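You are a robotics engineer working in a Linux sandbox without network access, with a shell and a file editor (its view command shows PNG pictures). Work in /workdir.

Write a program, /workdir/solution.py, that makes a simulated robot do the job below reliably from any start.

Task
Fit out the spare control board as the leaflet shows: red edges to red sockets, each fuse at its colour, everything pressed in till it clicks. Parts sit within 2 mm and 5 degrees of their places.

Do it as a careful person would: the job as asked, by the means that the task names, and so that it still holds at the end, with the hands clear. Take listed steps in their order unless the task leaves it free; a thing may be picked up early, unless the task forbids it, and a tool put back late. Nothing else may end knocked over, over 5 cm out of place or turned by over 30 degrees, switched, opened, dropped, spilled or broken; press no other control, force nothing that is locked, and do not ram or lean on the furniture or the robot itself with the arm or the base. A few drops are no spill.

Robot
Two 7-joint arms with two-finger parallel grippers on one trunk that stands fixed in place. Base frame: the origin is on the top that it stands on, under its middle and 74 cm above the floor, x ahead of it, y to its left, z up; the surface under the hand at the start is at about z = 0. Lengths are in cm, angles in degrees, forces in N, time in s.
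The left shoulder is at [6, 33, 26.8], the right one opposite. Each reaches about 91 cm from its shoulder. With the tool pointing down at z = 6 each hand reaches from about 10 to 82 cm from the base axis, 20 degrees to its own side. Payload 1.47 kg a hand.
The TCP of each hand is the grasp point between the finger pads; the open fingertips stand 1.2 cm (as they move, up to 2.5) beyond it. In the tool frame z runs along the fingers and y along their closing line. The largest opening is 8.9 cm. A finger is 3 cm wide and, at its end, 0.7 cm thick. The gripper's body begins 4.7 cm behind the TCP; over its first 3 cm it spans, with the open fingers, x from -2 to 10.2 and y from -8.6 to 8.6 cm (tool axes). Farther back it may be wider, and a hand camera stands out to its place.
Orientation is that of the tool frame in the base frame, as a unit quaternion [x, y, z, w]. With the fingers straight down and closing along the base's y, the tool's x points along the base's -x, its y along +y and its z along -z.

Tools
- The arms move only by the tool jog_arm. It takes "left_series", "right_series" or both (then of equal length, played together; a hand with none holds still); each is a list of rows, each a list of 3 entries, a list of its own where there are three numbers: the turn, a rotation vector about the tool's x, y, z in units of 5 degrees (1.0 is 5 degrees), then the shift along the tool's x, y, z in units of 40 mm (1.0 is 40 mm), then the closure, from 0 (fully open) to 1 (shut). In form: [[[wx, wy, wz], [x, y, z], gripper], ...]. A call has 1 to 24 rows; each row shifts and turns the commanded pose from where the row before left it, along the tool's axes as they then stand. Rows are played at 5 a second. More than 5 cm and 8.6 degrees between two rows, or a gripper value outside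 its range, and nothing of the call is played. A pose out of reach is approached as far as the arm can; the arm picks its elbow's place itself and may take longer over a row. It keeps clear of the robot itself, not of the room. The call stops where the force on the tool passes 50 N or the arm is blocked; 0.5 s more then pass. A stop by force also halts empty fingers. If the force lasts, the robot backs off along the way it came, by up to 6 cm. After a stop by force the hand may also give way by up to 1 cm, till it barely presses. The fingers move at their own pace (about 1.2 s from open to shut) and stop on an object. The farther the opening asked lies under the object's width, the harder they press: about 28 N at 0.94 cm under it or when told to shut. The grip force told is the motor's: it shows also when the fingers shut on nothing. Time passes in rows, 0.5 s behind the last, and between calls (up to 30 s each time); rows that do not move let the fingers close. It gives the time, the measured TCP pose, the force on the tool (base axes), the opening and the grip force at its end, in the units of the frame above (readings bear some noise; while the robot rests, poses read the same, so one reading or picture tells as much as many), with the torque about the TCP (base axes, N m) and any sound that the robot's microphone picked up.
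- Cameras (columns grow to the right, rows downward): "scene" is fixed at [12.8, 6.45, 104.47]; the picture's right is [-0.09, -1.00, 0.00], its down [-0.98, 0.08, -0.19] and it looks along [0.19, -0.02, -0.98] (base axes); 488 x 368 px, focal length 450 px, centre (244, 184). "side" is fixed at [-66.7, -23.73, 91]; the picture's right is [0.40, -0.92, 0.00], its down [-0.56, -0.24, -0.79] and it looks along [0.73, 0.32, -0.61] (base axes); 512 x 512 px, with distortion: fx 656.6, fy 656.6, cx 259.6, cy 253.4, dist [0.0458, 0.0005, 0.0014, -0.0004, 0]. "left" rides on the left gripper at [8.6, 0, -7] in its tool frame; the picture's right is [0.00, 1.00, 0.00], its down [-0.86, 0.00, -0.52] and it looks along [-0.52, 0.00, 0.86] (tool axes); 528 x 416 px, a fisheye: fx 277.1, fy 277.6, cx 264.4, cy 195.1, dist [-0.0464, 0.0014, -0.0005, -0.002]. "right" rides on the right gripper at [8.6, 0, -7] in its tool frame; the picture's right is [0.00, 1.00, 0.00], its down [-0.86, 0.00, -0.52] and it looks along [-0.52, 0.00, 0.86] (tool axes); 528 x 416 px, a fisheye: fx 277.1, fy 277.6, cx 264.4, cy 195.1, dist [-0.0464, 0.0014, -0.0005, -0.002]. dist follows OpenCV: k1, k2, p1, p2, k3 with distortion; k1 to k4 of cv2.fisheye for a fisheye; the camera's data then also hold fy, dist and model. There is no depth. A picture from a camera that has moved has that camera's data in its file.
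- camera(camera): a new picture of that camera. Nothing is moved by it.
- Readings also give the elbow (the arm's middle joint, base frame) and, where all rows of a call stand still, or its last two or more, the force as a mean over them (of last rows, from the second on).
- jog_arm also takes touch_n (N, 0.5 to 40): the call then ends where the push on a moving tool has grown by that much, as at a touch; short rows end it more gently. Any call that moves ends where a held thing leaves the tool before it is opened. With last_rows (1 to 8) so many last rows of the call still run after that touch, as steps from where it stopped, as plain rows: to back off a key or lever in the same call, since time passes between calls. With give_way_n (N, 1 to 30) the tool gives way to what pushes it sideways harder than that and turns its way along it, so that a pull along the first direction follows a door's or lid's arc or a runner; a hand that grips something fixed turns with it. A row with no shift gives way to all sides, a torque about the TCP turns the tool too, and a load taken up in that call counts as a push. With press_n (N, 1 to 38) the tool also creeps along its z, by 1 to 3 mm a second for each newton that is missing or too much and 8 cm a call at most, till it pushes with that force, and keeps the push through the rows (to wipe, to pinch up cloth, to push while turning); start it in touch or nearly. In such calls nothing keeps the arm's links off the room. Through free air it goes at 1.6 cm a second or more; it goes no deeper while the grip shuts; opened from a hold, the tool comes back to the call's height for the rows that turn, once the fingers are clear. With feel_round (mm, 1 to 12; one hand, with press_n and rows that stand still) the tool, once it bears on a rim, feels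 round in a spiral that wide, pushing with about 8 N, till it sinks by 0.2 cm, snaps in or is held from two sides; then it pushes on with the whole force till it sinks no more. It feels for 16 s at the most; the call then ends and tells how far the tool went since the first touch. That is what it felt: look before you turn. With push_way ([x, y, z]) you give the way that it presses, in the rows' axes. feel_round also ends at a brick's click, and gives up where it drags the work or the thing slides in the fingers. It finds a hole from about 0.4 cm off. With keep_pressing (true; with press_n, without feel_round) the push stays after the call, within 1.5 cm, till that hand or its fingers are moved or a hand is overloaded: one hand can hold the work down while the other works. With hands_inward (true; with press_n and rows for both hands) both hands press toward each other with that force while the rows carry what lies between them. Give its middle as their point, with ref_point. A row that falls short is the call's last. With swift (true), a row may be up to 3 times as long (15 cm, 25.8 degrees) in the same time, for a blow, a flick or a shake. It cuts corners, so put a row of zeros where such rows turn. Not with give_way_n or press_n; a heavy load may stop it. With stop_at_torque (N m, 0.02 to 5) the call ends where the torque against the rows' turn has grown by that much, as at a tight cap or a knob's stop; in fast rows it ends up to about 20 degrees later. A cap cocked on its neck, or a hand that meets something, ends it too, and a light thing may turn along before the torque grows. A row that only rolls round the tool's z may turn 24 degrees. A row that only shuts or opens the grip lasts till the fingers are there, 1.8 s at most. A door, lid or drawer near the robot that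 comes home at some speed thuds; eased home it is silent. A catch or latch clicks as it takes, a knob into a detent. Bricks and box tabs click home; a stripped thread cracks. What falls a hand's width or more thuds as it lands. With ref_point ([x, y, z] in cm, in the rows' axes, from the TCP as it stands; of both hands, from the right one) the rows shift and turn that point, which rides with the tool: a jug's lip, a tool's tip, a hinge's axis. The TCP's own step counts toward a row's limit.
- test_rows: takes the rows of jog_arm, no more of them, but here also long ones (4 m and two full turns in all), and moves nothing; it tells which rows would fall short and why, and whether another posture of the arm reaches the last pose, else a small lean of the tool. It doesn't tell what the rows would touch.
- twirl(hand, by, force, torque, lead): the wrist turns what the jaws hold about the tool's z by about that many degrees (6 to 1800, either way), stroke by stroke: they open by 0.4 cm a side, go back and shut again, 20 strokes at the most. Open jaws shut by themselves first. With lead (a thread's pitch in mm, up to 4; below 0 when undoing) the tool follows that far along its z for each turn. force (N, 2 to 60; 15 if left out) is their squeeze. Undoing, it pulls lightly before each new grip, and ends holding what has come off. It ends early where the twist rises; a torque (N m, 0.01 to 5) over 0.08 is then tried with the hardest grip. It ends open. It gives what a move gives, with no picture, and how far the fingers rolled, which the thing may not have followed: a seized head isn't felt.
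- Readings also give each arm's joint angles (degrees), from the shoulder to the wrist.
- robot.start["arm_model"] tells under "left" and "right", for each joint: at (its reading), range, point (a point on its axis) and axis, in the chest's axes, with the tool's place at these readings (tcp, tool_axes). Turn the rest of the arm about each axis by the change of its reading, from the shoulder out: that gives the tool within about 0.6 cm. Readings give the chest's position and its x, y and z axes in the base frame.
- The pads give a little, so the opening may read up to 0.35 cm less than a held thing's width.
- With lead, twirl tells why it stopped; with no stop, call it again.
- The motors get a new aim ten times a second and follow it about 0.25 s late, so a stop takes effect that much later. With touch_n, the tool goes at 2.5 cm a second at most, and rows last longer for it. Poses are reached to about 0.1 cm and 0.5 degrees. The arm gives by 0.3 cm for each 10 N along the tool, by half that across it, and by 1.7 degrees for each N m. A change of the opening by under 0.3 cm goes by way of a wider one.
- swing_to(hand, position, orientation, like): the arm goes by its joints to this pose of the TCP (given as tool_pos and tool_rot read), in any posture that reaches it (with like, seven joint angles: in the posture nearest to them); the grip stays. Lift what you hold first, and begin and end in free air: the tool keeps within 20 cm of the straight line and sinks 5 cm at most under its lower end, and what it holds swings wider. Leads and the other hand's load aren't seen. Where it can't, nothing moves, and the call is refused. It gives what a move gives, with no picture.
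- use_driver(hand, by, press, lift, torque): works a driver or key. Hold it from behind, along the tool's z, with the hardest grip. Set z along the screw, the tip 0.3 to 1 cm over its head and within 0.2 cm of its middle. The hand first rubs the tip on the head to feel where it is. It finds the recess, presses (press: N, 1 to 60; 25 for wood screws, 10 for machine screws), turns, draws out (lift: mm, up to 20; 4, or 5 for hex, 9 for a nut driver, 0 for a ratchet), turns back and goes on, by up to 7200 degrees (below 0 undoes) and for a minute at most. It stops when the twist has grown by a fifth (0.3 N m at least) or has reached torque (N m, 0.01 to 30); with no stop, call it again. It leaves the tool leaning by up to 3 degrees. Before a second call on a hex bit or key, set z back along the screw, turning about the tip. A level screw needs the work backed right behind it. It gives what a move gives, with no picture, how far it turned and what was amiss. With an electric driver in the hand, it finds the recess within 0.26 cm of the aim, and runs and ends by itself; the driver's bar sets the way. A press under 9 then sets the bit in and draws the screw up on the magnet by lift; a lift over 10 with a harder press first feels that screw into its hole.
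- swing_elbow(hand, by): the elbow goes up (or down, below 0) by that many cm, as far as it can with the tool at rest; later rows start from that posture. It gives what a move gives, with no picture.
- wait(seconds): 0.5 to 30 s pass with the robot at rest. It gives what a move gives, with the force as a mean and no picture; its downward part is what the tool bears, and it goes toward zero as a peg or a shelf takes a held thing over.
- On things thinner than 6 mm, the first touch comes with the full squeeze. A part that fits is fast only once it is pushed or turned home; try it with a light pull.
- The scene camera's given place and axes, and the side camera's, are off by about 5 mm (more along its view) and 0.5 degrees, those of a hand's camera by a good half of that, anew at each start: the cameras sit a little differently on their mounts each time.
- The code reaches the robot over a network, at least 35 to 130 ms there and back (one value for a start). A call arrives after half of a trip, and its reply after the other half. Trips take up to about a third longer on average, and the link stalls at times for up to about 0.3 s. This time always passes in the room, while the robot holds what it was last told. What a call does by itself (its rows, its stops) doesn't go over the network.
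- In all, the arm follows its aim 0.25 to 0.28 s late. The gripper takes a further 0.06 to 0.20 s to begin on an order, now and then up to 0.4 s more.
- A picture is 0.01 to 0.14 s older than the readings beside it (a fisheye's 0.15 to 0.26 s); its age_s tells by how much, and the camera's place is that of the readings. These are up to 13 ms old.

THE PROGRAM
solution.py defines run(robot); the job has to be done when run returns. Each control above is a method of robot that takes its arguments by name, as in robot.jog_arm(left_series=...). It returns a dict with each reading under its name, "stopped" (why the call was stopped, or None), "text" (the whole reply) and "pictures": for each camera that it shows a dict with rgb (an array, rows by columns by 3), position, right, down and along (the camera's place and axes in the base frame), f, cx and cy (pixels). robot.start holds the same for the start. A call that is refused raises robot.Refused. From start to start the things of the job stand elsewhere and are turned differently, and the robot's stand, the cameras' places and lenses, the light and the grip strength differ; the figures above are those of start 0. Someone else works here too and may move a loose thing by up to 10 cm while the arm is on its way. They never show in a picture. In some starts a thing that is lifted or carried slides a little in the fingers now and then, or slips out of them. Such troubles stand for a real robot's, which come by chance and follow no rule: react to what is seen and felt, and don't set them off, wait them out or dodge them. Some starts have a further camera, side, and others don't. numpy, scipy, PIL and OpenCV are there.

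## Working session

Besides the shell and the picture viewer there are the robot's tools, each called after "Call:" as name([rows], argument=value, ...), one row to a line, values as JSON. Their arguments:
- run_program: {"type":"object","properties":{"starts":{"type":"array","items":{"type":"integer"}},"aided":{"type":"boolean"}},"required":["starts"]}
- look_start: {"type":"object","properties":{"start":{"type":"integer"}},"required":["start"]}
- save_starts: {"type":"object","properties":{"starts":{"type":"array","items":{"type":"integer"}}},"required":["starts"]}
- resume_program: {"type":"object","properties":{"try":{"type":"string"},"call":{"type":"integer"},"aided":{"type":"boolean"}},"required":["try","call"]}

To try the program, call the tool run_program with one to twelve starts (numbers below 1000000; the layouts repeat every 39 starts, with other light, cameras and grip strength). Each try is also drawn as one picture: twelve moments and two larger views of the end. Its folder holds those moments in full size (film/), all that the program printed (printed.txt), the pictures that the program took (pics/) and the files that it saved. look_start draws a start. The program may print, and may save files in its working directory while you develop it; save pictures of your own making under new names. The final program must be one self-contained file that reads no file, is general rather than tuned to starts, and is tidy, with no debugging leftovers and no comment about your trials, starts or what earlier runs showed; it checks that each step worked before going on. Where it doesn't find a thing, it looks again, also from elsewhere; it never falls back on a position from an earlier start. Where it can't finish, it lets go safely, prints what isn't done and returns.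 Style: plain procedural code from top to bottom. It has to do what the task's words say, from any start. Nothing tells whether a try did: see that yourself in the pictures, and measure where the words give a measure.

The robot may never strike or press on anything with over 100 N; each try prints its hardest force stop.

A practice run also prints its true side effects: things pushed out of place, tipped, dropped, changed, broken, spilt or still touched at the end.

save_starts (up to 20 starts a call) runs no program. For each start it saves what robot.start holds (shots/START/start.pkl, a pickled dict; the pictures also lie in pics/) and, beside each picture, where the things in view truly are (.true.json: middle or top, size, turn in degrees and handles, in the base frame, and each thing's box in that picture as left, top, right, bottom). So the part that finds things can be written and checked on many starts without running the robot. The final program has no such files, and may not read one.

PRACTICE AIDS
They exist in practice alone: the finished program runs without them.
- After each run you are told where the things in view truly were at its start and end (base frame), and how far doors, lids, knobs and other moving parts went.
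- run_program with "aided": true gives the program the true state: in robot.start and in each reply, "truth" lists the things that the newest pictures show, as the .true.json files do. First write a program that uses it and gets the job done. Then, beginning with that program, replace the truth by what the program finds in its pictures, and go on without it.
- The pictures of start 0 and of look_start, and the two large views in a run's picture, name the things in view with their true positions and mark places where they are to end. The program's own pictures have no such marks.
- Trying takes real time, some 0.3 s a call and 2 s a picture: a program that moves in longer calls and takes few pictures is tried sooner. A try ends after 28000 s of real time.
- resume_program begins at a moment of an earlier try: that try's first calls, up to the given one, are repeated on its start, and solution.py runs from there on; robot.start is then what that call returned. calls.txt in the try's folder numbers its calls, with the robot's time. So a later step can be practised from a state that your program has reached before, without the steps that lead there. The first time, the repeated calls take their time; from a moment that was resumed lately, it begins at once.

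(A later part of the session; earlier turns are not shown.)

```bash
cd /workdir && cat src/arm.py src/motion.py
```

```text
# ---------------------------------------------------------------- arms: kinematics and clearance

HANDS = ("left", "right")
# Balls (link, x, y, z, radius) that cover the right arm standing straight up, from its shoulder;
# the left arm is its mirror image.
ARM_BALLS = np.array([
    [2, 0, 8, 0, 6.0], [2, 0, 8, 9, 6.0], [2, 0, 0, 11, 5.8], [3, 0, 0, 20, 5.4], [3, 4.5, 0, 28.5, 5.6],
    [4, 5.3, -9, 29.3, 5.2], [4, 0, -8, 36, 5.2], [4, -2.5, 0, 39, 5.0], [4, -2.5, 0, 45, 4.6],
    [5, -2.5, -2, 50, 4.4], [5, -2.5, -6.5, 54, 3.4], [5, -2.5, -7.5, 59, 3.4], [5, -2.5, -7, 63.5, 4.2],
    [6, -2.5, 0, 63.5, 4.8], [6, -6.5, 0, 63.5, 4.8], [6, -10.1, 0, 63, 4.8], [6, -10.1, 0, 69, 4.4]])
# Balls (x, y, z, radius) that cover the gripper's body, knuckles and camera, in the tool frame.
HAND_BALLS = np.array([
    [0, 0, -15, 4.4], [0, 0, -11.5, 4.2], [0, 3.2, -7.7, 3.0], [0, -3.2, -7.7, 3.0], [0, 0, -7.7, 3.0],
    [8.6, 0, -7.5, 1.9], [5.5, 0, -9, 1.6], [-4.0, 0, -9.8, 2.6],
    [0, 6.5, -5.5, 2.2], [0, -6.5, -5.5, 2.2]])
TRUNK_BALLS = np.array([[0, 0, 3, 6], [4, 0, 9, 3.8], [-1, 0, 9, 5], [-6, 0, 9, 5]]
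                       + [[-0.2 * (z - 10), 0, z, 3.0] for z in range(14, 95, 4)], float)


def read_arm_model(hand):
    """Joint axes and tool frame of the arm standing straight up, in the base frame."""
    model = state["readings"]["arm_model"][hand]
    chest = frame(np.array(state["readings"]["chest axes"]).T, state["readings"]["chest position"])
    points, axes, T = [], [], chest
    for point, axis, angle in zip(np.array(model["point"]), np.array(model["axis"]), model["at"]):
        points.append(apply(T, point))
        axes.append(unit(T[:3, :3] @ axis))
        rot = turn(axis, -angle)
        T = T @ frame(rot, point - rot @ point)
    u, _, vt = np.linalg.svd(np.array(model["tool_axes"]).T)
    tool = T @ frame(u @ vt, model["tcp"])
    axes = np.array(axes)
    cross = np.cross(np.eye(3)[None], axes[:, None, :])
    links = np.r_[ARM_BALLS[:, 0], np.full(len(HAND_BALLS), 7)].astype(int) - 1
    mirror = [1, 1 if hand == "right" else -1, 1]
    centres = np.vstack([ARM_BALLS[:, 1:4] * mirror + points[0], apply(tool, HAND_BALLS[:, :3])])
    column = [np.r_[points[0][:2], z, 6.3] for z in (0, 6, 12, 18, 24, 28)] + [np.r_[points[0][:2] - [6.5, 0], 2.5, 3.6]]
    return {"points": np.array(points), "axes": axes, "cross": cross, "cross2": cross @ cross, "tool": tool,
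            "range": np.array(model["range"]), "links": links, "centres": centres,
            "radii": np.r_[ARM_BALLS[:, 4], HAND_BALLS[:, 3]], "column": np.array(column)}


def link_frames(hand, joints):
    """For postures (n, 7): turns (n, 7, 3, 3) and shifts (n, 7, 3) of the links from the straight arm."""
    arm = state["arms"][hand]
    a = np.radians(np.atleast_2d(joints))[..., None, None]
    own = np.eye(3) + np.sin(a) * arm["cross"] + (1 - np.cos(a)) * arm["cross2"]
    shift = arm["points"] - (own @ arm["points"][..., None])[..., 0]
    for i in range(1, 7):
        shift[:, i] = shift[:, i - 1] + (own[:, i - 1] @ shift[:, i, :, None])[..., 0]
        own[:, i] = own[:, i - 1] @ own[:, i]
    return own, shift


def tool_frames(hand, joints):
    rot, shift = link_frames(hand, joints)
    T = np.tile(np.eye(4), (len(rot), 1, 1))
    T[:, :3, :3], T[:, :3, 3] = rot[:, 6], shift[:, 6]
    return T @ state["arms"][hand]["tool"]


def solve_postures(hand, goals, seeds, rounds=30):
    """Postures near the seeds (n, 7) that put the tool at the goals, and which of them get there."""
    arm = state["arms"][hand]
    q = np.array(seeds, float).reshape(-1, 7)
    goals = np.broadcast_to(goals, (len(q), 4, 4))
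    reached = np.zeros(len(q), bool)
    todo = np.arange(len(q))
    for _ in range(rounds):
        rot, shift = link_frames(hand, q[todo])
        tip = rot[:, 6] @ arm["tool"][:3, 3] + shift[:, 6]
        rest = goals[todo, :3, :3] @ (rot[:, 6] @ arm["tool"][:3, :3]).transpose(0, 2, 1)
        error = np.hstack([(goals[todo, :3, 3] - tip) / 30, rotation_vector(rest)])
        size = np.linalg.norm(error, axis=1)
        reached[todo] = size < 0.002
        axes = (rot @ arm["axes"][..., None])[..., 0]
        points = (rot @ arm["points"][..., None])[..., 0] + shift
        J = np.concatenate([np.cross(axes, tip[:, None] - points) / 30, axes], 2)
        error *= np.minimum(1, 0.6 / (size + 1e-9))[:, None]
        step = J @ np.linalg.solve(J.transpose(0, 2, 1) @ J + 0.003 * np.eye(6), error[..., None])
        moved = q[todo] + np.degrees(step[..., 0])
        moved[:, ::2] = (moved[:, ::2] + 180) % 360 - 180
        moved[:, 1::2] = np.clip(moved[:, 1::2], arm["range"][1::2, 0], arm["range"][1::2, 1])
        q[todo] = moved
        todo = todo[size >= 0.002]
        if not len(todo):
            break
    return q, reached & (joint_margin(hand, q) > 0)


def joint_margin(hand, joints):
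    limits = state["arms"][hand]["range"]
    return np.minimum(joints - limits[:, 0], limits[:, 1] - joints).min(-1)


def arm_balls(hand, joints):
    arm = state["arms"][hand]
    rot, shift = link_frames(hand, joints)
    return (rot[:, arm["links"]] @ arm["centres"][..., None])[..., 0] + shift[:, arm["links"]]


def box_distance(points, boxes):
    """Least signed distance of points (..., 3) from boxes given as (frame, half sizes)."""
    least = np.full(points.shape[:-1], 99.0)
    for T, half in boxes:
        out = np.abs((points - T[:3, 3]) @ T[:3, :3]) - half
        least = np.minimum(least, np.linalg.norm(np.maximum(out, 0), axis=-1) + np.minimum(out.max(-1), 0))
    return least


def ball_gap(centres, radii, others):
    """Least gap between balls (n, k, 3) and fixed balls (m, 4)."""
    squared = (centres ** 2).sum(-1)[..., None] - 2 * centres @ others[:, :3].T + (others[:, :3] ** 2).sum(-1)
    return (np.sqrt(np.maximum(squared, 0)) - others[:, 3] - radii[:, None]).min((1, 2))


def other_hand(hand):
    return HANDS[1 - HANDS.index(hand)]


def joints_of(hand):
    return np.array(state["readings"][hand + "_joint angles"])


def clearance(hand, joints, extra=(), other=None):
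    """Least gap (cm) from the arm in these postures to the room, the things and the robot itself.

    extra holds further balls in the tool frame; other is the other arm's posture, if it counts.
    """
    arm = state["arms"][hand]
    joints = np.atleast_2d(joints)
    centres, radii, links = arm_balls(hand, joints), arm["radii"], arm["links"]
    if len(extra):
        tools = tool_frames(hand, joints)
        more = (tools[:, None, :3, :3] @ extra[:, :3, None])[..., 0] + tools[:, None, :3, 3]
        centres, radii = np.concatenate([centres, more], 1), np.r_[radii, extra[:, 3]]
        links = np.r_[links, np.full(len(extra), 6)]
    room = np.minimum(centres[..., 2], box_distance(centres, state["walls"]) - 2)
    low = centres[..., 2] - radii < 9
    room[low] = np.minimum(room[low], box_distance(centres[low], low_boxes()))
    gap = (room - radii).min(1)
    fixed = np.vstack([TRUNK_BALLS, state["arms"][other_hand(hand)]["column"]])
    gap = np.minimum(gap, ball_gap(centres, radii, fixed) - 0.5)
    gap = np.minimum(gap, ball_gap(centres[:, links >= 4], radii[links >= 4], arm["column"]) - 0.5)
    for near, far in ((links == 1, links >= 4), (links == 2, links >= 5), ((links == 3) | (links == 4), links == 6)):
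        between = np.linalg.norm(centres[:, near, None] - centres[:, None, far], axis=-1)
        gap = np.minimum(gap, (between - radii[near, None] - radii[far]).min((1, 2)))
    if other is not None:
        name = other_hand(hand)
        balls = np.c_[arm_balls(name, other)[0], state["arms"][name]["radii"]]
        tips = np.r_[tool_frames(name, other)[0, :3, 3], 6.0]
        gap = np.minimum(gap, ball_gap(centres, radii, np.vstack([balls, tips])) - 2)
    return gap


def travel_balls(hand):
    """Balls round the fingers and what they hold, for moves through free air."""
    half = state["readings"][hand + "_finger_gap"] / 2 + 0.4
    balls = [[0, half, 0.8, 2.2], [0, -half, 0.8, 2.2]]
    part = state["held"][hand]
    if part is not None:
        lo, hi = MODELS[part["kind"]]["bounds"]
        radius = np.linalg.norm((hi - lo)[1:]) / 2 + 0.3
        for x in np.linspace(lo[0], hi[0], 5)[[1, 3]]:
            balls.append(np.r_[apply(part["in_hand"], np.r_[x, (lo + hi)[1:] / 2]), radius])
    return np.array(balls)


def posture_cost(hand, joints, gap):
    """Low for postures with room to spare, far from the joints' limits and with the elbow up."""
    limits = state["arms"][hand]["range"]
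    margins = np.minimum(joints - limits[:, 0], limits[:, 1] - joints)
    rot, shift = link_frames(hand, joints)
    elbow = (rot[:, 3] @ state["arms"][hand]["points"][3] + shift[:, 3])[:, 2]
    return ((np.maximum(0, 1 - margins / 30) ** 2).sum(1) * 4 + np.maximum(0, 1 - gap / 5) ** 2 * 4
            + np.maximum(0, 1 - np.abs(joints[:, 5]) / 25) ** 2 + np.maximum(0, 1 - (joints[:, 3] - 20) / 25) * 2
            + (56 - elbow) / 15 + (joints[:, 4] / 130) ** 2 + (joints[:, 2] / 130) ** 2)


def find_postures(hand, goals, extra=(), other=None, least_gap=0.6, seeds=24):
    """For each goal, the clear postures that reach it and their costs, best first."""
    arm = state["arms"][hand]
    goals = np.array(goals).reshape(-1, 4, 4)
    q = state["random"].normal([0, 10, 0, 110, 0, 50, 0], [40, 35, 50, 30, 70, 45, 130], (len(goals), seeds, 7))
    toward = goals[:, :3, 3] - 20 * goals[:, :3, 2] - arm["points"][0]
    q[..., 0] += (np.degrees(np.arctan2(toward[:, 1], toward[:, 0])) * arm["axes"][0, 2])[:, None]
    q[:, 0] = joints_of(hand)
    q = np.clip(q.reshape(-1, 7), arm["range"][:, 0], arm["range"][:, 1])
    q, good = solve_postures(hand, np.repeat(goals, seeds, 0), q)
    good &= joint_margin(hand, q) > 5
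    cost = np.full(len(q), np.inf)
    if good.any():
        gap = clearance(hand, q[good], extra, other)
        cost[good] = np.where(gap >= least_gap, posture_cost(hand, q[good], gap), np.inf)
    found = []
    for postures, costs in zip(q.reshape(-1, seeds, 7), cost.reshape(-1, seeds)):
        order = np.argsort(costs)[:np.isfinite(costs).sum()]
        found.append((postures[order], costs[order]))
    return found


def plan_path(hand, start, goal):
    """Postures to pass, ending with the goal, such that straight joint moves between them are clear."""
    extra, other = travel_balls(hand), joints_of(other_hand(hand))
    weights = np.array([1, 1, 0.8, 0.8, 0.5, 0.5, 0.3])
    ends = np.array([start, goal])
    end_gaps = clearance(hand, ends, extra, other)

    def clear(a, b):
        q = np.linspace(a, b, 3 + int(np.abs((b - a) * weights).max() / 2))
        from_ends = np.linalg.norm((q[:, None] - ends) * weights, axis=-1)
        needed = np.minimum(2.5, (end_gaps - 0.4 + from_ends / 25).min(1))
        return bool((clearance(hand, q, extra, other) >= needed).all())

    if clear(start, goal):
        return [goal]
    trees = [[(start, None)], [(goal, None)]]
    for tree, tool in zip(trees, tool_frames(hand, ends)):
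        for rise in (5, 12, 22):
            q, good = solve_postures(hand, shifted(tool, rise * UP), tree[-1][0])
            if good[0] and clear(tree[-1][0], q[0]):
                tree.append((q[0], len(tree) - 1))
    limits = state["arms"][hand]["range"]
    for attempt in range(1500):
        tree, target = trees[attempt % 2], trees[1 - attempt % 2]
        if attempt >= 2:
            aim = start + (goal - start) * state["random"].uniform() + state["random"].normal(0, 20 + attempt / 15, 7)
            aim = np.clip(aim, limits[:, 0] + 8, limits[:, 1] - 8)
            near = int(np.argmin([np.linalg.norm((q - aim) * weights) for q, _ in tree]))
            aim = tree[near][0] + (aim - tree[near][0]) * min(1, 50 / np.linalg.norm((aim - tree[near][0]) * weights))
            if not clear(tree[near][0], aim):
                continue
            tree.append((aim, near))
        near = int(np.argmin([np.linalg.norm((q - tree[-1][0]) * weights) for q, _ in target]))
        if clear(tree[-1][0], target[near][0]):
            break
    else:
        return None
    halves = []
    for nodes, index in ((tree, len(tree) - 1), (target, near)):
        halves.append([])
        while index is not None:
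            halves[-1].append(nodes[index][0])
            index = nodes[index][1]
    first, second = halves if tree is trees[0] else halves[::-1]
    chain, path = first[::-1] + second, []
    while len(chain) > 1:
        reach = next(i for i in range(len(chain) - 1, 0, -1) if i == 1 or clear(chain[0], chain[i]))
        chain = chain[reach:]
        path.append(chain[0])
    return path
# ---------------------------------------------------------------- moving the hands

FULL_GAP = 8.9


def call(name, **arguments):
    reply = getattr(state["robot"], name)(**arguments)
    state["readings"].update(reply)
    trace(name, arguments, reply)
    return reply


def tool_pose(hand):
    readings = state["readings"]
    return frame(Rotation.from_quat(readings[hand + "_tool_rot"]).as_matrix(), readings[hand + "_tool_pos"])


def rows_between(start, goal, closure, step, degrees):
    spin = rotation_vector(start[:3, :3].T @ goal[:3, :3])
    shift = goal[:3, 3] - start[:3, 3]
    count = max(1, int(np.ceil(max(np.linalg.norm(shift) / step, np.degrees(np.linalg.norm(spin)) / degrees))))
    rows = []
    for i in range(count):
        rot = start[:3, :3] @ cv2.Rodrigues(spin * i / count)[0]
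        rows.append([(np.degrees(spin) / count / 5).tolist(), (rot.T @ shift / count / 4).tolist(), float(closure)])
    return rows


def jog(hand, *goals, step=2.5, degrees=7.0, rest=0, **options):
    """Leads the commanded pose straight through the goals; gives the last reply."""
    rows, start = [], state["aim"][hand]
    for goal in goals:
        rows += rows_between(start, goal, state["closure"][hand], step, degrees)
        start = goal
    rows += [[[0, 0, 0], [0, 0, 0], float(state["closure"][hand])]] * rest
    for i in range(0, len(rows), 24):
        reply = call("jog_arm", **{hand + "_series": rows[i:i + 24]}, **options)
        if reply["stopped"]:
            break
    distance, angle = apart(tool_pose(hand), start)
    state["aim"][hand] = tool_pose(hand) if reply["stopped"] or distance > 1.2 or angle > 3 else start
    return reply


def arrived(hand, goal):
    distance, angle = apart(tool_pose(hand), goal)
    return distance < 0.8 and angle < 3


def set_gap(hand, gap):
    state["closure"][hand] = float(np.clip(1 - gap / FULL_GAP, 0, 1))
    return jog(hand, state["aim"][hand])[hand + "_finger_gap"]


def swing(hand, posture, goal=None):
    """One joint move to the posture, in halves where the tool would stray far from the straight line."""
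    start = joints_of(hand)
    tips = tool_frames(hand, np.linspace(start, posture, 9))[:, :3, 3]
    stray = np.linalg.norm(tips - np.linspace(tips[0], tips[-1], 9), axis=1).max()
    if stray > 12 or tips[:, 2].min() < min(tips[0, 2], tips[-1, 2]) - 3:
        return swing(hand, (start + posture) / 2) and swing(hand, posture, goal)
    goal = tool_frames(hand, posture)[0] if goal is None else goal
    try:
        reply = call("swing_to", hand=hand, position=goal[:3, 3].tolist(), like=posture.tolist(),
                     orientation=Rotation.from_matrix(goal[:3, :3]).as_quat().tolist())
    except state["robot"].Refused as refusal:
        trace("refused", posture, refusal)
        return False
    done = not reply["stopped"] and arrived(hand, goal)
    state["aim"][hand] = goal if done else tool_pose(hand)
    return done


def travel(hand, goal, postures=None):
    """Brings the tool through free air to the goal, in one of the given or of the best postures."""
    if postures is None:
        postures, costs = find_postures(hand, goal, travel_balls(hand), joints_of(other_hand(hand)), 0.2, 60)[0]
        postures = postures[np.argsort(costs + np.abs(postures - joints_of(hand)).max(1) / 120)]
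    for posture in postures[:4]:
        path = plan_path(hand, joints_of(hand), posture)
        if path is not None and all(swing(hand, q) for q in path[:-1]) and swing(hand, posture, goal):
            return True
    return False
```

```bash
cd /workdir && cat src/vision.py src/views.py
```

```text
# ---------------------------------------------------------------- fitting box models to pictures

FAR = np.float32(1e4)
FACE_NORMALS = np.repeat(np.eye(3), 2, 0) * np.tile([-1, 1], 3)[:, None]


def bounding_corners(model):
    lo, hi = model["bounds"]
    return lo + SIGNS * (hi - lo)


def middle_of(model):
    return sum(model["bounds"]) / 2


def blur(image, sigma):
    return cv2.GaussianBlur(image, (0, 0), sigma, borderType=cv2.BORDER_REPLICATE).reshape(image.shape)


def sample_rays(view, density):
    """Rays (3, rows, columns) through the whole picture; staggered, so that straight edges fall evenly."""
    cache = state.setdefault("rays", {})
    key = (view["name"], density)
    if key not in cache:
        v, u = np.indices((int(view["rgb"].shape[0] * density), int(view["rgb"].shape[1] * density)))
        pixels = np.dstack([u + (v * 0.618) % 1, v + (u * 0.618) % 1]) / density - 0.5
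        cache[key] = np.ascontiguousarray(rays(view["lens"], pixels).transpose(2, 0, 1), np.float32)
    return cache[key]


def window_round(view, points, pad):
    """The pixel box (left, top, right, bottom) that holds these points, or None if they are out of view."""
    local = apply(inverse(view["camera"]), points)
    pixels = project(view["lens"], np.vstack([local, (local + local[::-1][np.argsort(local[:, 0])]) / 2]))
    size = np.array(view["rgb"].shape[1::-1])
    lo = np.clip(np.floor((pixels.min(0) - pad) / 4) * 4, 0, size).astype(int)
    hi = np.clip(np.ceil((pixels.max(0) + pad) / 4) * 4, 0, size).astype(int)
    return (*lo, *hi) if (hi - lo).min() >= 12 and local[:, 2].max() > 1 else None


def cast(model, T, view, window, density):
    """Depth and box number for each ray of the window; also the rays and their origin in the model's frame."""
    left, top, right, bottom = (int(edge * density) for edge in window)
    camera = inverse(T) @ view["camera"]
    along = np.tensordot(camera[:3, :3].astype(np.float32), sample_rays(view, density)[:, top:bottom, left:right], 1)
    reciprocal = 1 / (along + np.float32(1e-12))
    local = apply(inverse(camera), model["corners"])
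    pixels = (project(view["lens"], local) + 0.5) * density - [left, top]
    span = (pixels.max(1) - pixels.min(1)).max(1, keepdims=True)
    pad = 1.5 + span * span / (1000 * density)
    size = [right - left, bottom - top]
    first = np.clip(pixels.min(1) - pad, 0, size).astype(int)
    last = np.clip(pixels.max(1) + pad + 1, 0, size).astype(int)
    lo = (model["lo"] - camera[:3, 3]).astype(np.float32)[..., None, None]
    hi = (model["hi"] - camera[:3, 3]).astype(np.float32)[..., None, None]
    depth = np.full(size[::-1], FAR)
    number = np.full(size[::-1], -1, np.int32)
    for i in np.flatnonzero((last > first).all(1) & (local[..., 2].max(1) > 0.5)):
        area = np.s_[first[i, 1]:last[i, 1], first[i, 0]:last[i, 0]]
        a, b = lo[i] * reciprocal[(slice(None),) + area], hi[i] * reciprocal[(slice(None),) + area]
        enter = np.minimum(a, b).max(0)
        hit = (enter < np.maximum(a, b).min(0)) & (enter < depth[area]) & (enter > 0)
        np.copyto(depth[area], enter, where=hit)
        number[area][hit] = i
    return depth, number, along, camera[:3, 3].astype(np.float32)


def make_patch(view, model, T, pad, screens=()):
    """The piece of a view round a model, with the (model, pose) pairs that may hide some of it."""
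    window = window_round(view, apply(T, bounding_corners(model)), pad)
    if window is None:
        return None
    return {"view": view, "window": window, "screens": list(screens) + view["fingers"], "layers": {}}


def patch_layer(patch, scale, density):
    """The patch's pixels at a scale, their weights, and the depth of what may hide the model."""
    if (scale, density) not in patch["layers"]:
        view, (left, top, right, bottom) = patch["view"], patch["window"]
        size = (int((right - left) * scale), int((bottom - top) * scale))
        image = cv2.resize(view["rgb"][top:bottom, left:right], size, interpolation=cv2.INTER_AREA)
        usable = cv2.resize(view["usable"][top:bottom, left:right], size, interpolation=cv2.INTER_AREA)
        depth = np.full((size[1] * density, size[0] * density), FAR)
        for model, T in patch["screens"]:
            depth = np.minimum(depth, cast(model, T, view, patch["window"], scale * density)[0])
        patch["layers"][scale, density] = image, usable, depth
    return patch["layers"][scale, density]


def colour_priors(model, T, groups, up):
    """Expected colour of each (material, face) group, and how firmly it is held: shade and gloss are loose."""
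    albedo = model["colours"][groups // 6]
    facing = FACE_NORMALS[groups % 6] @ T[:3, :3].T @ up
    expected = albedo * (0.74 + 0.26 * facing)[:, None]
    gloss = np.where(facing > 0.6, 0.5, 0.07) + 0.6 * (np.ptp(albedo, axis=1) < 0.1 * albedo.max(1)) * albedo[:, 0]
    spread = (0.4 ** 2 * albedo[:, :, None] * albedo[:, None, :] + (gloss ** 2)[:, None, None]
              + 0.06 ** 2 * np.eye(3))
    return expected, 0.06 ** 2 * np.linalg.inv(spread)


def compare(model, T, patch, level, slopes=True):
    """Draws the model into the patch in the best fitting colours and tells how well that matches.

    Gives the cost with and without the model, and the normal equations for a nudge about the model's origin.
    """
    scale, density, sigma, sharpen = level
    view = patch["view"]
    image, usable, screen = patch_layer(patch, scale, density)
    height, width = usable.shape
    depth, number, along, origin = cast(model, T, view, patch["window"], scale * density)
    hit = (number >= 0) & (depth < screen + 0.1)
    if hit.sum() < 6:
        return None
    shrink = lambda a: cv2.resize(a.astype(np.float32), (width, height), interpolation=cv2.INTER_AREA)
    hidden = cv2.dilate(shrink((number >= 0) & ~hit), np.ones((3, 3), np.uint8))
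    mask = (usable * (hidden < 0.1))[..., None]
    boxes, direction = number[hit], along[:, hit].T
    entry = (np.where(direction > 0, model["lo"][boxes], model["hi"][boxes]) - origin) / (direction + 1e-12)
    axis = entry.argmax(1)
    faces = 2 * axis + (direction[np.arange(len(axis)), axis] < 0)
    groups, members = np.unique(model["material"][boxes] * 6 + faces, return_inverse=True)
    count = len(groups)
    label = np.full(hit.shape, count)
    label[hit] = members
    rows, columns = np.nonzero(hit)
    cover = np.bincount(((rows // density) * width + columns // density) * count + members,
                        minlength=height * width * count).reshape(height, width, count)
    cover = cover.astype(np.float32) / density ** 2
    if "ground" in patch and not sharpen:
        behind = shrink(patch["ground"])
    else:
        outside = (cv2.dilate(shrink(number >= 0), np.ones((3, 3), np.uint8)) < 0.05) * usable + 1e-5
        outside = np.dstack([image * outside[..., None], outside]).astype(np.float32)
        behind = blur(outside, 2.0) + 0.02 * cv2.blur(outside, (21, 21))
        behind = behind[..., :3] / behind[..., 3:]

    def filtered(layers, own):
        layers = blur(blur(layers, own) * mask if own else layers * mask, sigma)
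        return (layers - sharpen * blur(layers, 2.0)).reshape(height * width, -1)

    lens_blur = 0.62 * scale
    empty = 1 - blur(cover.sum(2), lens_blur)[..., None]
    target, basis = filtered(image - empty * behind, 0), filtered(cover, lens_blur)
    expected, firmness = colour_priors(model, T, groups, view["up"])
    firmness = firmness * (0.5 * (basis ** 2).sum(0) + 0.02)[:, None, None]
    prior = np.zeros((count, 3, count, 3))
    prior[np.arange(count), :, np.arange(count), :] = firmness
    prior = prior.reshape(3 * count, 3 * count)
    tolerance = 0.22 * (1 - 0.65 * sharpen)
    weight = np.ones((height * width, 1), np.float32)
    for _ in range(2):
        system = np.kron(basis.T @ (basis * weight), np.eye(3)) + prior
        colours = np.linalg.solve(system, (basis.T @ (target * weight)).ravel() + prior @ expected.ravel())
        residual = target - basis @ colours.reshape(-1, 3).astype(np.float32)
        squared = (residual ** 2).sum(1, keepdims=True) / tolerance ** 2
        weight = 1 / np.sqrt(1 + squared)
    off = colours - expected.ravel()
    plain = 2 * np.sqrt(1 + (filtered(image - behind, 0) ** 2).sum(1) / tolerance ** 2) - 2
    misfit, odd_colours = 2 * np.sqrt(1 + squared[:, 0]) - 2, off @ prior @ off / tolerance ** 2
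    own = empty.ravel() < 0.97
    materials = (cover * mask).reshape(-1, count) @ np.eye(len(model["names"]), dtype=np.float32)[groups // 6]
    result = {"cost": float(misfit.sum() + odd_colours), "plain": float(plain.sum()), "contrast": float(plain[own].sum()),
              "gain": float((plain - misfit)[own].sum() - odd_colours), "area": float(materials.sum()),
              "tints": materials.T ** 2 @ np.c_[tint_of(image).reshape(-1, 2), np.ones(len(own))] / scale ** 2,
              "colours": colours.reshape(-1, 3), "groups": groups, "residual": residual, "cover": cover,
              "behind": behind, "weight": weight, "mask": mask}
    if not slopes:
        return result

    palette = np.vstack([colours.reshape(-1, 3), np.zeros(3)]).astype(np.float32)
    to_camera = inverse(view["camera"]) @ T
    change = np.zeros((height * width, 18), np.float32)
    for axis, (down, right) in enumerate(((0, 1), (1, 0))):
        rows, columns = np.nonzero(label[down:, right:] != label[:label.shape[0] - down, :label.shape[1] - right])
        pair = (rows, columns), (rows + down, columns + right)
        shades = [palette[label[at]] + (label[at] == count)[:, None] * behind[at[0] // density, at[1] // density]
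                  for at in pair]
        second = depth[pair[1]] < depth[pair[0]]
        at = rows + down * second, columns + right * second
        point = origin + along[:, at[0], at[1]].T * depth[at][:, None]
        local = apply(to_camera, point)
        moved = project(view["lens"], local[:, None] + 0.01 * np.vstack([np.zeros(3), view["camera"][:3, :3]]))
        flow = (moved[:, 1:, axis] - moved[:, :1, axis]) * (100 * scale)
        flow = np.hstack([flow, np.cross(point @ T[:3, :3].T, flow)])
        values = ((shades[0] - shades[1])[:, :, None] * flow[:, None, :] / (2 * density)).reshape(-1, 18)
        for at in pair:
            np.add.at(change, (at[0] // density) * width + at[1] // density, values.astype(np.float32))
    J = filtered(change.reshape(height, width, 18), lens_blur).reshape(-1, 3, 6)
    weighted = (J * weight[:, :, None]).reshape(-1, 6)
    coupling = (basis.T @ weighted.reshape(-1, 18)).reshape(3 * count, 6)
    result["H"] = (weighted.T @ J.reshape(-1, 6) - coupling.T @ np.linalg.solve(system, coupling)) / tolerance ** 2
    result["J"] = J
    result["g"] = weighted.T @ residual.ravel() / tolerance ** 2
    return result


# Levels of detail: picture scale, rays per pixel and side, extra blur, and how much of the smooth part is dropped.
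COARSE, ROUGH, MEDIUM, FINE = (0.25, 2, 1.6, 0.0), (0.5, 1, 1.3, 0.0), (0.5, 2, 0.7, 0.6), (1, 2, 0.6, 0.95)


def firmness_of(shift, degrees):
    """Information matrix for these standard deviations (one number or one per axis)."""
    return np.diag(1 / np.r_[np.broadcast_to(shift, 3), np.radians(np.broadcast_to(degrees, 3))] ** 2)


def refine(model, T, patches, levels, anchor=None):
    """Gauss-Newton on the pose. anchor is (pose, information): what is known beforehand.

    Gives the pose, the last comparison of each patch, and the information about the pose.
    """
    known, information = anchor or (T, np.zeros((6, 6)))
    results, H = [], np.zeros((6, 6))
    for level, rounds in levels:
        best, least, step = T, np.inf, np.zeros(6)
        for _ in range(rounds):
            trial = [r for r in (compare(model, T, patch, level) for patch in patches) if r]
            if not trial:
                return best, results, H
            off = difference(known, T)
            cost = sum(r["cost"] for r in trial) + off @ information @ off
            if cost > 1.02 * least:
                step = 0.35 * step
            else:
                best, least, results, H = T, cost, trial, sum(r["H"] for r in trial)
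                to_middle = np.eye(6)
                to_middle[:3, 3:] = np.cross(T[:3, :3] @ middle_of(model), np.eye(3))
                damping = to_middle.T @ firmness_of(0.8, 25) @ to_middle
                step = 1.3 * np.linalg.solve(H + information + damping, sum(r["g"] for r in trial) + information @ off)
            T = nudged(best, step)
            if step @ H @ step < 0.0003 * sum(r["plain"] for r in results):
                break
    return T, results, H
TABLE_COLOUR = np.array([0.75, 0.6, 0.38])


def finger_tip(gap):
    """How far the fingertips stand beyond the TCP at this opening."""
    return np.sqrt(5.47 ** 2 - (gap / 2 - 0.9) ** 2) - 2.96


def finger_boxes(gap):
    tip, boxes = finger_tip(gap), []
    for side in (-1, 1):
        inner = side * gap / 2
        boxes += [("black", -1.6, 1.6, inner, inner + side * 0.62, tip - 4.0, tip),
                  ("black", -0.8, 0.8, inner, inner + side * 1.3, tip - 5.0, tip - 0.7),
                  ("black", -1.7, 1.7, inner, inner + side * 2.6, tip - 8.0, tip - 4.0)]
    return boxes


def light_of(rgb, usable):
    """Colour and strength of the light, judged by the bench top."""
    pixels = rgb[::4, ::4][usable[::4, ::4] > 0]
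    red, green, blue = (pixels + 0.01).T
    wood = (red > 0.25) & (green / red > 0.62) & (green / red < 0.95) & (blue / green > 0.42) & (blue / green < 0.76)
    if wood.sum() < 50:
        return np.ones(3)
    bright = pixels[wood][red[wood] >= np.median(red[wood])]
    return np.median(bright, 0) / TABLE_COLOUR


def robot_balls(camera):
    """Balls that cover the robot, without the wrist and hand that carry this camera."""
    balls = [TRUNK_BALLS]
    for hand in HANDS:
        arm = state["arms"][hand]
        moving = np.c_[arm_balls(hand, joints_of(hand))[0], arm["radii"]]
        balls += [arm["column"], moving[arm["links"] < (5 if hand == camera else 7)]]
    return np.vstack(balls)


def make_view(name, picture):
    rgb = picture["rgb"].astype(np.float32) / 255
    view = {"name": name, "lens": lens_of(picture), "rgb": rgb, "nominal": camera_frame(picture), "up": UP,
            "fingers": [], "usable": np.ones(rgb.shape[:2], np.float32)}
    view["camera"] = view["nominal"] @ state["mount"].get(name, np.eye(4))
    if name in HANDS:
        view["tool"] = view["nominal"] @ inverse(state["camera_in_tool"][name])
        view["gap"] = state["readings"][name + "_finger_gap"]
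        view["fingers"] = [(make_model(finger_boxes(view["gap"])), view["tool"])]
        along = sample_rays(view, 1)
        view["usable"] = ((along[2] > 0.52) & (along[1] < 0.62 * along[2])).astype(np.float32)
    view["rgb"] = (rgb / light_of(rgb, view["usable"])).astype(np.float32)
    view["tint"] = tint_of(blur(view["rgb"], 0.7))
    view["robot"] = robot_balls(name)
    return view


def look(hand, settle=0.7):
    time.sleep(settle)
    picture = state["robot"].camera(camera=hand)["pictures"][hand]
    view = make_view(hand, picture)
    trace("picture", picture, view)
    return view


def fit(model, T, views, levels, anchor=None, screens=(), pad=10):
    patches = [patch for patch in (make_patch(view, model, T, pad, screens) for view in views) if patch]
    return refine(model, T, patches, levels, anchor)


def calibrate():
    """Solves for the board's pose and the cameras' mounts from all sightings of the board."""
    for _ in range(3):
        H, g = np.zeros((18, 18)), np.zeros(18)
        H[:6, :6] = firmness_of([5, 5, 0.04], [0.1, 0.1, 10])
        flat = frame(turn("z", heading(state["board"])), state["board"][:3, 3] * [1, 1, 0])
        g[:6] = H[:6, :6] @ difference(flat, state["board"])
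        for i, hand in enumerate(HANDS):
            own = np.s_[6 + 6 * i:12 + 6 * i]
            H[own, own] = firmness_of(0.25, 0.4)
            g[own] = H[own, own] @ difference(np.eye(4), state["mount"][hand])
            for nominal, seen, information in state["sightings"][hand]:
                camera = nominal @ state["mount"][hand]
                lever = np.cross(np.eye(3), state["board"][:3, 3] - camera[:3, 3])
                J = np.zeros((6, 18))
                J[:, :6] = np.eye(6)
                J[:, own] = -np.block([[np.eye(3), -lever], [np.zeros((3, 3)), np.eye(3)]]) @ np.kron(np.eye(2), camera[:3, :3])
                H += J.T @ information @ J
                g += J.T @ information @ difference(camera @ seen, state["board"])
        step = np.linalg.solve(H, g)
        state["board"] = nudged(state["board"], step[:6])
        for i, hand in enumerate(HANDS):
            state["mount"][hand] = state["mount"][hand] @ nudged(np.eye(4), step[6 + 6 * i:12 + 6 * i])


def sight_board(view, levels, screens=()):
    T, results, H = fit(MODELS["board"], state["board"], [view], levels, (state["board"], firmness_of(0.3, 0.5)), screens)
    spread = np.linalg.inv(H * 0.02 + firmness_of(5, 20)) + np.linalg.inv(firmness_of(0.03, 0.12))
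    state["sightings"][view["name"]].append((view["nominal"], inverse(view["camera"]) @ T, np.linalg.inv(spread)))
    return T
```

```bash
cd /workdir && cat src/search.py src/parts.py
```

```text
# ---------------------------------------------------------------- finding the board, the leaflet and the holders

def tint_of(rgb):
    """Warm-cold and green-purple shares of a colour; shadows leave them as they are."""
    red, green, blue = np.moveaxis(np.log(rgb + 0.04), -1, 0)
    return np.stack([red - blue, 2.5 * (green - (red + blue) / 2)], -1).astype(np.float32)


BENCH_TINT, GREY_TINT, PAPER_TINT = tint_of(TABLE_COLOUR), np.float32([0.08, 0]), np.float32([0.28, 0.05])
PANEL = frame(turn("x", 55), [0, -9.65, 0])


def near_tint(view, tint, spread):
    return np.exp(-(((view["tint"] - tint) / spread) ** 2).sum(-1) ** 2).astype(np.float32)


def open_view(view):
    """1 where the robot's own parts leave the view free."""
    if "open" not in view:
        height, width = view["usable"].shape
        along = sample_rays(view, 0.5)
        hidden = np.zeros(along.shape[1:], bool)
        for model, T in view["fingers"]:
            hidden |= cast(model, T, view, (0, 0, width, height), 0.5)[1] >= 0
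        for centre, radius in zip(apply(inverse(view["camera"]), view["robot"][:, :3]), view["robot"][:, 3]):
            if centre @ centre > (radius + 1) ** 2:
                hidden |= np.tensordot(centre.astype(np.float32), along, 1) > np.sqrt(centre @ centre - radius ** 2)
        hidden = cv2.dilate(hidden.astype(np.uint8), np.ones((5, 5), np.uint8))
        view["open"] = view["usable"] * (1 - cv2.resize(hidden, (width, height)))
    return view["open"]


def sampled(view, image, points):
    """The image's values where the view shows these points (rows, columns, 3), else 0."""
    local = apply(inverse(view["camera"]), points)
    pixels = np.where(local[..., 2:] > 1, project(view["lens"], local), -9).astype(np.float32)
    return cv2.remap(np.asarray(image, np.float32), pixels, None, cv2.INTER_LINEAR)


def grid(*axes):
    return np.stack(np.meshgrid(*axes, indexing="ij"), -1)


def find_plates(views, height, zones, evidence, count):
    """The likeliest poses, up to a half turn, of a plate made of nested rectangles (half sizes, outermost first).

    evidence gives, for a view, a picture with one layer for each zone.
    """
    cell = 0.7
    points = grid(np.arange(-25, 90, cell), np.arange(-70, 80, cell), [height])[:, :, 0]
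    layers, seen = 0, 0.3
    for view in views:
        toward = view["camera"][:3, 3] - points
        weight = np.maximum(toward[..., 2], 0) * (40 / np.linalg.norm(toward, axis=-1)) ** 3 / 40
        layers = layers + sampled(view, evidence(view) * open_view(view)[..., None], points) * weight[..., None]
        seen = seen + sampled(view, open_view(view), points) * weight
    layers = (layers / seen[..., None]).astype(np.float32)
    offsets = grid(*[np.arange(-20, 21) * cell] * 2)
    yaws, scores = np.arange(0, 180, 5), []
    for yaw in yaws:
        inside = [(np.abs(offsets @ turn("z", yaw)[:2, :2]) < zone).all(-1) for zone in zones] + [False]
        scores.append(sum(cv2.filter2D(layers[..., i], -1, np.float32(inside[i] & ~np.bool_(inside[i + 1])))
                          for i in range(len(zones))) / inside[0].sum())
    scores, found = np.array(scores), []
    for _ in range(count):
        k, i, j = np.unravel_index(scores.argmax(), scores.shape)
        found.append((frame(turn("z", yaws[k]), points[i, j] * [1, 1, 0]), scores[k, i, j]))
        scores[:, np.linalg.norm(points - points[i, j], axis=-1) < 10] = -1
    return found


def fit_flat(model, T, views, screens=()):
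    """Fits a thing that lies flat on the bench; gives its pose and the share of the contrast that it explains."""
    levels = [(ROUGH, 5), (MEDIUM, 3)]
    T, results, _ = fit(model, T, views, levels, (T, firmness_of([3, 3, 0.01], [0.02, 0.02, 10])), screens)
    return T, 1 - sum(r["cost"] for r in results) / sum(r["plain"] for r in results) if results else 0


def best_views(views, T, count):
    """Those views that show the surroundings of this pose largest."""
    points = apply(T, grid([-7, 0, 7], [-4, 0, 4], [1.0])[:, :, 0])
    sizes = [sampled(view, open_view(view), points).mean() ** 2 * (view["camera"][2, 3] * view["lens"]["f"][0] ** 2)
             / np.linalg.norm(view["camera"][:3, 3] - T[:3, 3]) ** 3 for view in views]
    return [views[i] for i in np.argsort(sizes)[::-1][:count] if sizes[i] > 0.2 * max(sizes)]


def board_evidence(view):
    bench, grey = near_tint(view, BENCH_TINT, 0.2), near_tint(view, GREY_TINT, 0.2)
    green = np.clip((view["tint"][..., 1] - view["tint"][..., 0]) * 3, 0, 1)
    return np.dstack([(bench - green) / 2, grey - bench, 2 * green - bench])


def find_board(views):
    (T, score), = find_plates(views, 1.3, [(11.5, 8), (10, 6.6), (8.2, 5.2)], board_evidence, 1)
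    if score < 0.15:
        return None
    views = best_views(views, T, 2)
    fits = sorted((fit_flat(MODELS["board"], T @ frame(turn("z", yaw)), views) for yaw in (0, 180)), key=lambda f: -f[1])
    trace("board", score, fits)
    return fits[0][0] if fits[0][1] > max(0.2, fits[1][1] + 0.04) else None


def find_leaflet(views):
    """Shifts and turns the leaflet's slanting panel, behind the board, till it covers paper and no bench."""
    spots = grid(np.arange(-22.5, 23, 1.0), [-1.5, -0.5, 0.5, 1.5, 4, 7, 10, 13, 16], [0.0]).reshape(-1, 3)
    inside = (np.abs(spots[:, 0]) < 21) & (spots[:, 1] > 0)
    spots = np.where(spots[:, 1:2] > 0, apply(PANEL, spots), spots + PANEL[:3, 3])
    layers = [(near_tint(view, PAPER_TINT, 0.17) - near_tint(view, BENCH_TINT, 0.2)) * open_view(view) for view in views]
    T = state["board"] @ frame(None, [0, 31, 0])
    for step, count in ((2.0, 6), (0.6, 3), (0.2, 2)):
        steps = grid(*[np.arange(-count, count + 1) * step] * 3).reshape(-1, 3)
        poses = np.array([T @ frame(turn("z", 2 * yaw), [x, y, 0]) for x, y, yaw in steps])
        points = spots @ poses[:, :3, :3].transpose(0, 2, 1) + poses[:, None, :3, 3]
        paper = sum(sampled(view, blur(layer, 1 + step), points) for view, layer in zip(views, layers))
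        T = poses[np.argmax(paper @ np.where(inside, 0.5, -1))]
    return T


def holder_evidence(view):
    bench, grey = near_tint(view, BENCH_TINT, 0.2), near_tint(view, GREY_TINT, 0.14)
    return np.dstack([(bench - grey) / 2, 2 * grey - 1 - bench])


def find_holders(views):
    holders = []
    for T, score in find_plates(views, 0.5, [(10, 7), (8.5, 5.5)], holder_evidence, 2):
        if score > 0.15:
            near = best_views(views, T, 2)
            fits = [(kind, *fit_flat(MODELS[kind], T @ frame(turn("z", yaw)), near))
                    for kind in ("driver holder", "module holder") for yaw in (0, 180)]
            trace("holder", score, fits)
            kind, pose, _ = max(fits, key=lambda f: f[2])
            holders.append({"kind": kind, "pose": pose})
    return holders
# ---------------------------------------------------------------- finding and recognising the parts

KEY_COLOURS = {"axis driver": "blue", "extruder driver": "gold", "red fuse": "red", "blue fuse": "sky",
               "yellow fuse": "yellow", "terminal block": "green", "radio module": "red", "host module": "purple",
               "fan bridge": "orange"}
HUES = sorted(set(KEY_COLOURS.values()))
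CELL = 0.4
LEAFLET_PANEL = make_model([("paper", -21.3, 21.3, -0.3, 33, -0.6, 0.1)])


def radius_of(kind):
    return np.linalg.norm(np.subtract(*MODELS[kind]["bounds"])) / 2


def centre_of(part):
    return apply(part["pose"], middle_of(MODELS[part["kind"]]))


def scenery(without=()):
    """(model, pose) of the board, the holders and the parts that are known and not in a hand."""
    things = [thing for thing in state["holders"] + state["parts"] if not any(thing is other for other in without)]
    return [(MODELS["board"], state["board"])] + [(MODELS[thing["kind"]], thing["pose"]) for thing in things]


def study(view):
    """Marks in the view what neither the bench nor a known thing explains: in all, then by hue.

    Also notes which pixels can be judged, and how the view would look without the strange things.
    """
    height, width = view["usable"].shape
    albedo, depth = np.tile(np.float32(TABLE_COLOUR), (height, width, 1)), np.full((height, width), FAR)
    for model, T in scenery():
        window = window_round(view, apply(T, bounding_corners(model)), 12)
        if window is not None:
            area = np.s_[window[1]:window[3], window[0]:window[2]]
            reach, number = cast(model, T, view, window, 1)[:2]
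            nearer = reach < depth[area]
            depth[area][nearer], albedo[area][nearer] = reach[nearer], model["colours"][model["material"][number[nearer]]]
    on_thing = (depth < FAR)[..., None]
    vivid = 1.22 * tint_of(albedo) + on_thing * GREY_TINT
    dull = np.where(on_thing, GREY_TINT, 0.95 * BENCH_TINT)
    kernel = cv2.getStructuringElement(cv2.MORPH_ELLIPSE, (2 * int(2.5 + 25 / view["camera"][2, 3]) + 1,) * 2)
    excess = np.zeros((height, width), np.float32)
    for angle in np.arange(12) * np.pi / 6:
        way = np.float32([np.cos(angle), np.sin(angle)])
        excess = np.maximum(excess, view["tint"] @ way - cv2.dilate(np.maximum(vivid @ way, dull @ way), kernel))
    strange = np.clip((excess - 0.12 - 0.15 * (np.linalg.norm(vivid - dull, axis=-1) > 0.3)) / 0.15, 0, 1).astype(np.float32)
    colour = view["tint"] - GREY_TINT
    strength = np.linalg.norm(colour, axis=-1) + 1e-6
    layers = [strange]
    for hue in HUES:
        match = colour @ np.float32(unit(tint_of(np.array(COLOURS[hue])))) / strength
        layers.append(strange * np.clip((match - 0.88) / 0.07, 0, 1) * np.clip((strength - 0.3) / 0.3, 0, 1))
    panel = cast(LEAFLET_PANEL, state["leaflet"] @ PANEL, view, (0, 0, width, height), 0.5)[1] >= 0
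    panel = cv2.resize(cv2.dilate(panel.astype(np.uint8), np.ones((3, 3), np.uint8)), (width, height))
    view["strange"], view["judged"] = np.dstack(layers), open_view(view) * (1 - panel)
    plain = (1 - strange) * view["judged"] + 1e-4
    light, dark = (cv2.blur(image.sum(2) * plain, (81, 81)) for image in (view["rgb"], albedo))
    shade = np.clip(view["rgb"].sum(2) / albedo.sum(2) * dark / light, 0.6, 1.15)
    view["ground"] = albedo * (light / dark * (shade + strange * (1 - shade)))[..., None]


def support_height(points):
    """Height of the bench, a holder's plate or the board under these points."""
    height = np.zeros(points.shape[:-1])
    plates = [(holder["pose"], (8.5, 5.5), 0.52) for holder in state["holders"]]
    for T, half, top in plates + [(state["board"], (10, 6.6), 0.6), (state["board"], (8.2, 5.2), PCB_TOP)]:
        height[(np.abs(apply(inverse(T), points)[..., :2]) < half).all(-1)] = top
    return height


def clear_map():
    """Starts a new map of the bench, in the board's axes, of the things that are not yet recognised."""
    points = apply(state["board"], grid(np.arange(-56, 54, CELL), np.arange(-35, 39, CELL), [0.0])[:, :, 0])
    inside = (np.abs(apply(inverse(state["leaflet"]), points)[..., :2]) > (21.5, 10)).any(-1)
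    for centre in [np.zeros(3)] + [state["arms"][hand]["points"][0] for hand in HANDS]:
        inside &= np.linalg.norm((points - centre)[..., :2], axis=-1) > 6.6
    points[..., 2] = support_height(points) + 0.7
    state["map"] = {"points": points, "inside": inside, "weight": np.zeros(inside.shape),
                    "layers": np.zeros(inside.shape + (1 + len(HUES),), np.float32)}


def update_map(views):
    chart = state["map"]
    total, weights = 0, 0
    for view in views:
        study(view)
        toward = view["camera"][:3, 3] - chart["points"]
        distance = np.linalg.norm(toward, axis=-1)
        weight = sampled(view, view["judged"], chart["points"]) * (toward[..., 2] / distance) ** 3 * (30 / distance) ** 2
        weight *= chart["inside"] * (toward[..., 2] > 0.42 * distance)
        seen = np.dstack([sampled(view, layer, chart["points"]) for layer in cv2.split(view["strange"])])
        total, weights = total + seen * weight[..., None], weights + weight
    kept = np.where(weights > 0, 0.4 * np.minimum(chart["weight"], 1.0), chart["weight"])
    chart["layers"] = np.float32((total + chart["layers"] * kept[..., None]) / (weights + kept + 1e-9)[..., None])
    chart["weight"] = weights + kept


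def map_peaks(layer, sigma, least):
    """Points (n, 3) and heights of the layer's peaks, after smoothing by sigma (cm); highest first."""
    smooth = blur(np.ascontiguousarray(layer), sigma / CELL)
    size = 2 * int(1 + 1.5 * sigma / CELL) + 1
    peaks = (smooth >= cv2.dilate(smooth, np.ones((size, size), np.uint8))) & (smooth > least)
    order = np.argsort(-smooth[peaks])
    return state["map"]["points"][peaks][order], smooth[peaks][order]


def hue_layer(layers, kind):
    return layers[..., 1 + HUES.index(KEY_COLOURS[kind])]


def strange_middle(views, kind, near):
    """The point near this one round which all the views show most of something of this kind."""
    size = radius_of(kind)
    step = size / 6
    steps = np.arange(-12, 13) * step
    points = grid(near[0] + steps, near[1] + steps, np.arange(0, 5.5, step))
    flat, filled = points.reshape(len(steps), -1, 3), 1.0
    for view in views:
        unlike = np.clip(np.abs(view["rgb"] - view["ground"]).sum(2) / view["ground"].sum(2) * 4 - 0.5, 0, 1)
        image = 0.7 * np.maximum(view["strange"][..., 0], unlike) + 0.3 * hue_layer(view["strange"], kind)
        image = np.where(view["judged"] > 0, image, 0.3)
        filled = np.minimum(filled, sampled(view, image, flat))
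    filled = gaussian_filter(filled.reshape(points.shape[:3]), 2.8, mode="constant")
    filled *= np.exp(-((points - near)[..., :2] ** 2).sum(-1) / (2 * (1.3 * size) ** 2))
    return points.reshape(-1, 3)[filled.argmax()]


def tilting(way, onto):
    """The shortest turn that takes one direction onto another."""
    axis = np.cross(way, onto)
    angle = np.degrees(np.arctan2(np.linalg.norm(axis), np.dot(way, onto)))
    return turn(axis if np.linalg.norm(axis) > 1e-6 else "y", angle)


def trial_turns():
    """Orientations that cover all the ways a part may lie, up to a half turn about its own upright."""
    ups = [(0, 0, 1), (0, 0, -1), (1, 0, 0), (0, 1, 0), (1, 0, 1), (0, 1, 1), (1, 0, -1), (0, 1, -1), (1, 1, 0), (1, -1, 0)]
    return [turn("z", yaw) @ tilting(unit(up), UP) for up in ups for yaw in range(0, 360 if any(up[:2]) else 180, 36)]


def share_of(results):
    """How much of the contrast, where the model lies, the model explains."""
    return sum(r["gain"] for r in results) / (sum(r["contrast"] for r in results) + 1e-9)


def seen_tint(model, results, material):
    """Mean tint of the pixels where the model has this material, and how many they are."""
    if material not in model["names"] or not results:
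        return np.zeros(2), 0
    *total, area = sum(r["tints"][model["names"].index(material)] for r in results)
    return np.array(total) / (area + 1e-9) - GREY_TINT, area


def hue_agreement(kind, results):
    """From 0 to 1, how well the part shows its key colour; near 0.5 where little of that is in view."""
    (seen, area), expected = seen_tint(MODELS[kind], results, KEY_COLOURS[kind]), tint_of(np.array(COLOURS[KEY_COLOURS[kind]]))
    along = seen @ unit(expected)
    agreement = (along - np.linalg.norm(seen - along * unit(expected))) / (0.25 * np.linalg.norm(expected))
    doubt = 0.1 * sum(r["tints"][:, 2].sum() for r in results) + 1
    return (np.clip(agreement, 0, 1) * area + doubt / 2) / (area + doubt)


def redness(kind, results):
    """From 0 to 1, how red the part is where its red edge should be."""
    seen, area = seen_tint(MODELS[kind], results, "red")
    return (np.clip(seen @ unit(tint_of(np.array(COLOURS["red"]))), 0, 1) * area + 4) / (area + 10)


def total_cost(kind, T, patches, level):
    model = MODELS[kind]
    results = [compare(model, T, patch, level, False) for patch in patches]
    if not all(results):
        return np.inf
    corners = apply(T, model["centres"][:, None] + (2 * SIGNS - 1) * model["halves"][:, None])
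    sunk = 2 * max(0, (support_height(corners) - corners[..., 2]).max() - 0.3)
    odd = 0.3 * (1 - hue_agreement(kind, results)) + 0.6 * (level in (MEDIUM, FINE)) * (1 - redness(kind, results))
    return sum(r["cost"] for r in results) * (1 + sunk + odd)


HALF_TURN = frame(turn("z", 180))


def recognise(views, near, kind):
    """The pose in which a part of this kind best fits the strange thing near this point."""
    model, middle, reach = MODELS[kind], strange_middle(views, kind, near), 0.9 * radius_of(kind)
    room = make_model([("black", *[-reach, reach] * 3)])
    patches = [patch for patch in (make_patch(view, room, frame(None, middle), 4, scenery()) for view in views) if patch]
    for patch in patches:
        left, top, right, bottom = patch["window"]
        patch["ground"] = patch["view"]["ground"][top:bottom, left:right]
    first = COARSE if reach > 2.5 else ROUGH
    trials = [frame(rot, middle - rot @ middle_of(model)) for rot in trial_turns()]
    for level, rounds, keep in ((first, 0, 45), (first, 2, 16), (first, 5, 6), (ROUGH, 3, 3), (MEDIUM, 4, 3), (FINE, 4, 1)):
        if level == MEDIUM:
            trials += [T @ HALF_TURN for T in trials]
        trials = [refine(model, T, patches, [(level, rounds)])[0] for T in trials]
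        costs = [total_cost(kind, T, patches, level) for T in trials]
        ranked, trials = [trials[i] for i in np.argsort(costs)], []
        trace("ranked", level, (ranked, np.sort(costs)))
        for T in ranked:
            if len(trials) < keep and all(apart(T, other)[1] > 10 for other in trials):
                trials.append(T)
    return trials[0]


def judge(kind, T, views, screens):
    """How well a part in this pose explains the views; lead tells how much redder its red edge is than the other."""
    model = MODELS[kind]
    patches = [patch for patch in (make_patch(view, model, T, 8, screens) for view in views) if patch]
    medium, own, turned = ([r for r in (compare(model, pose, patch, level, False) for patch in patches) if r]
                           for pose, level in ((T, MEDIUM), (T, FINE), (T @ HALF_TURN, FINE)))
    verdict = {"share": share_of(medium), "fine": share_of(own), "hue": hue_agreement(kind, own), "gain": sum(r["gain"] for r in medium),
               "lead": redness(kind, own) - redness(kind, turned)}
    verdict["good"] = verdict["share"] > 0.5 and verdict["fine"] > 0.2 and verdict["hue"] > 0.35 and verdict["lead"] > -0.1
    return verdict
```

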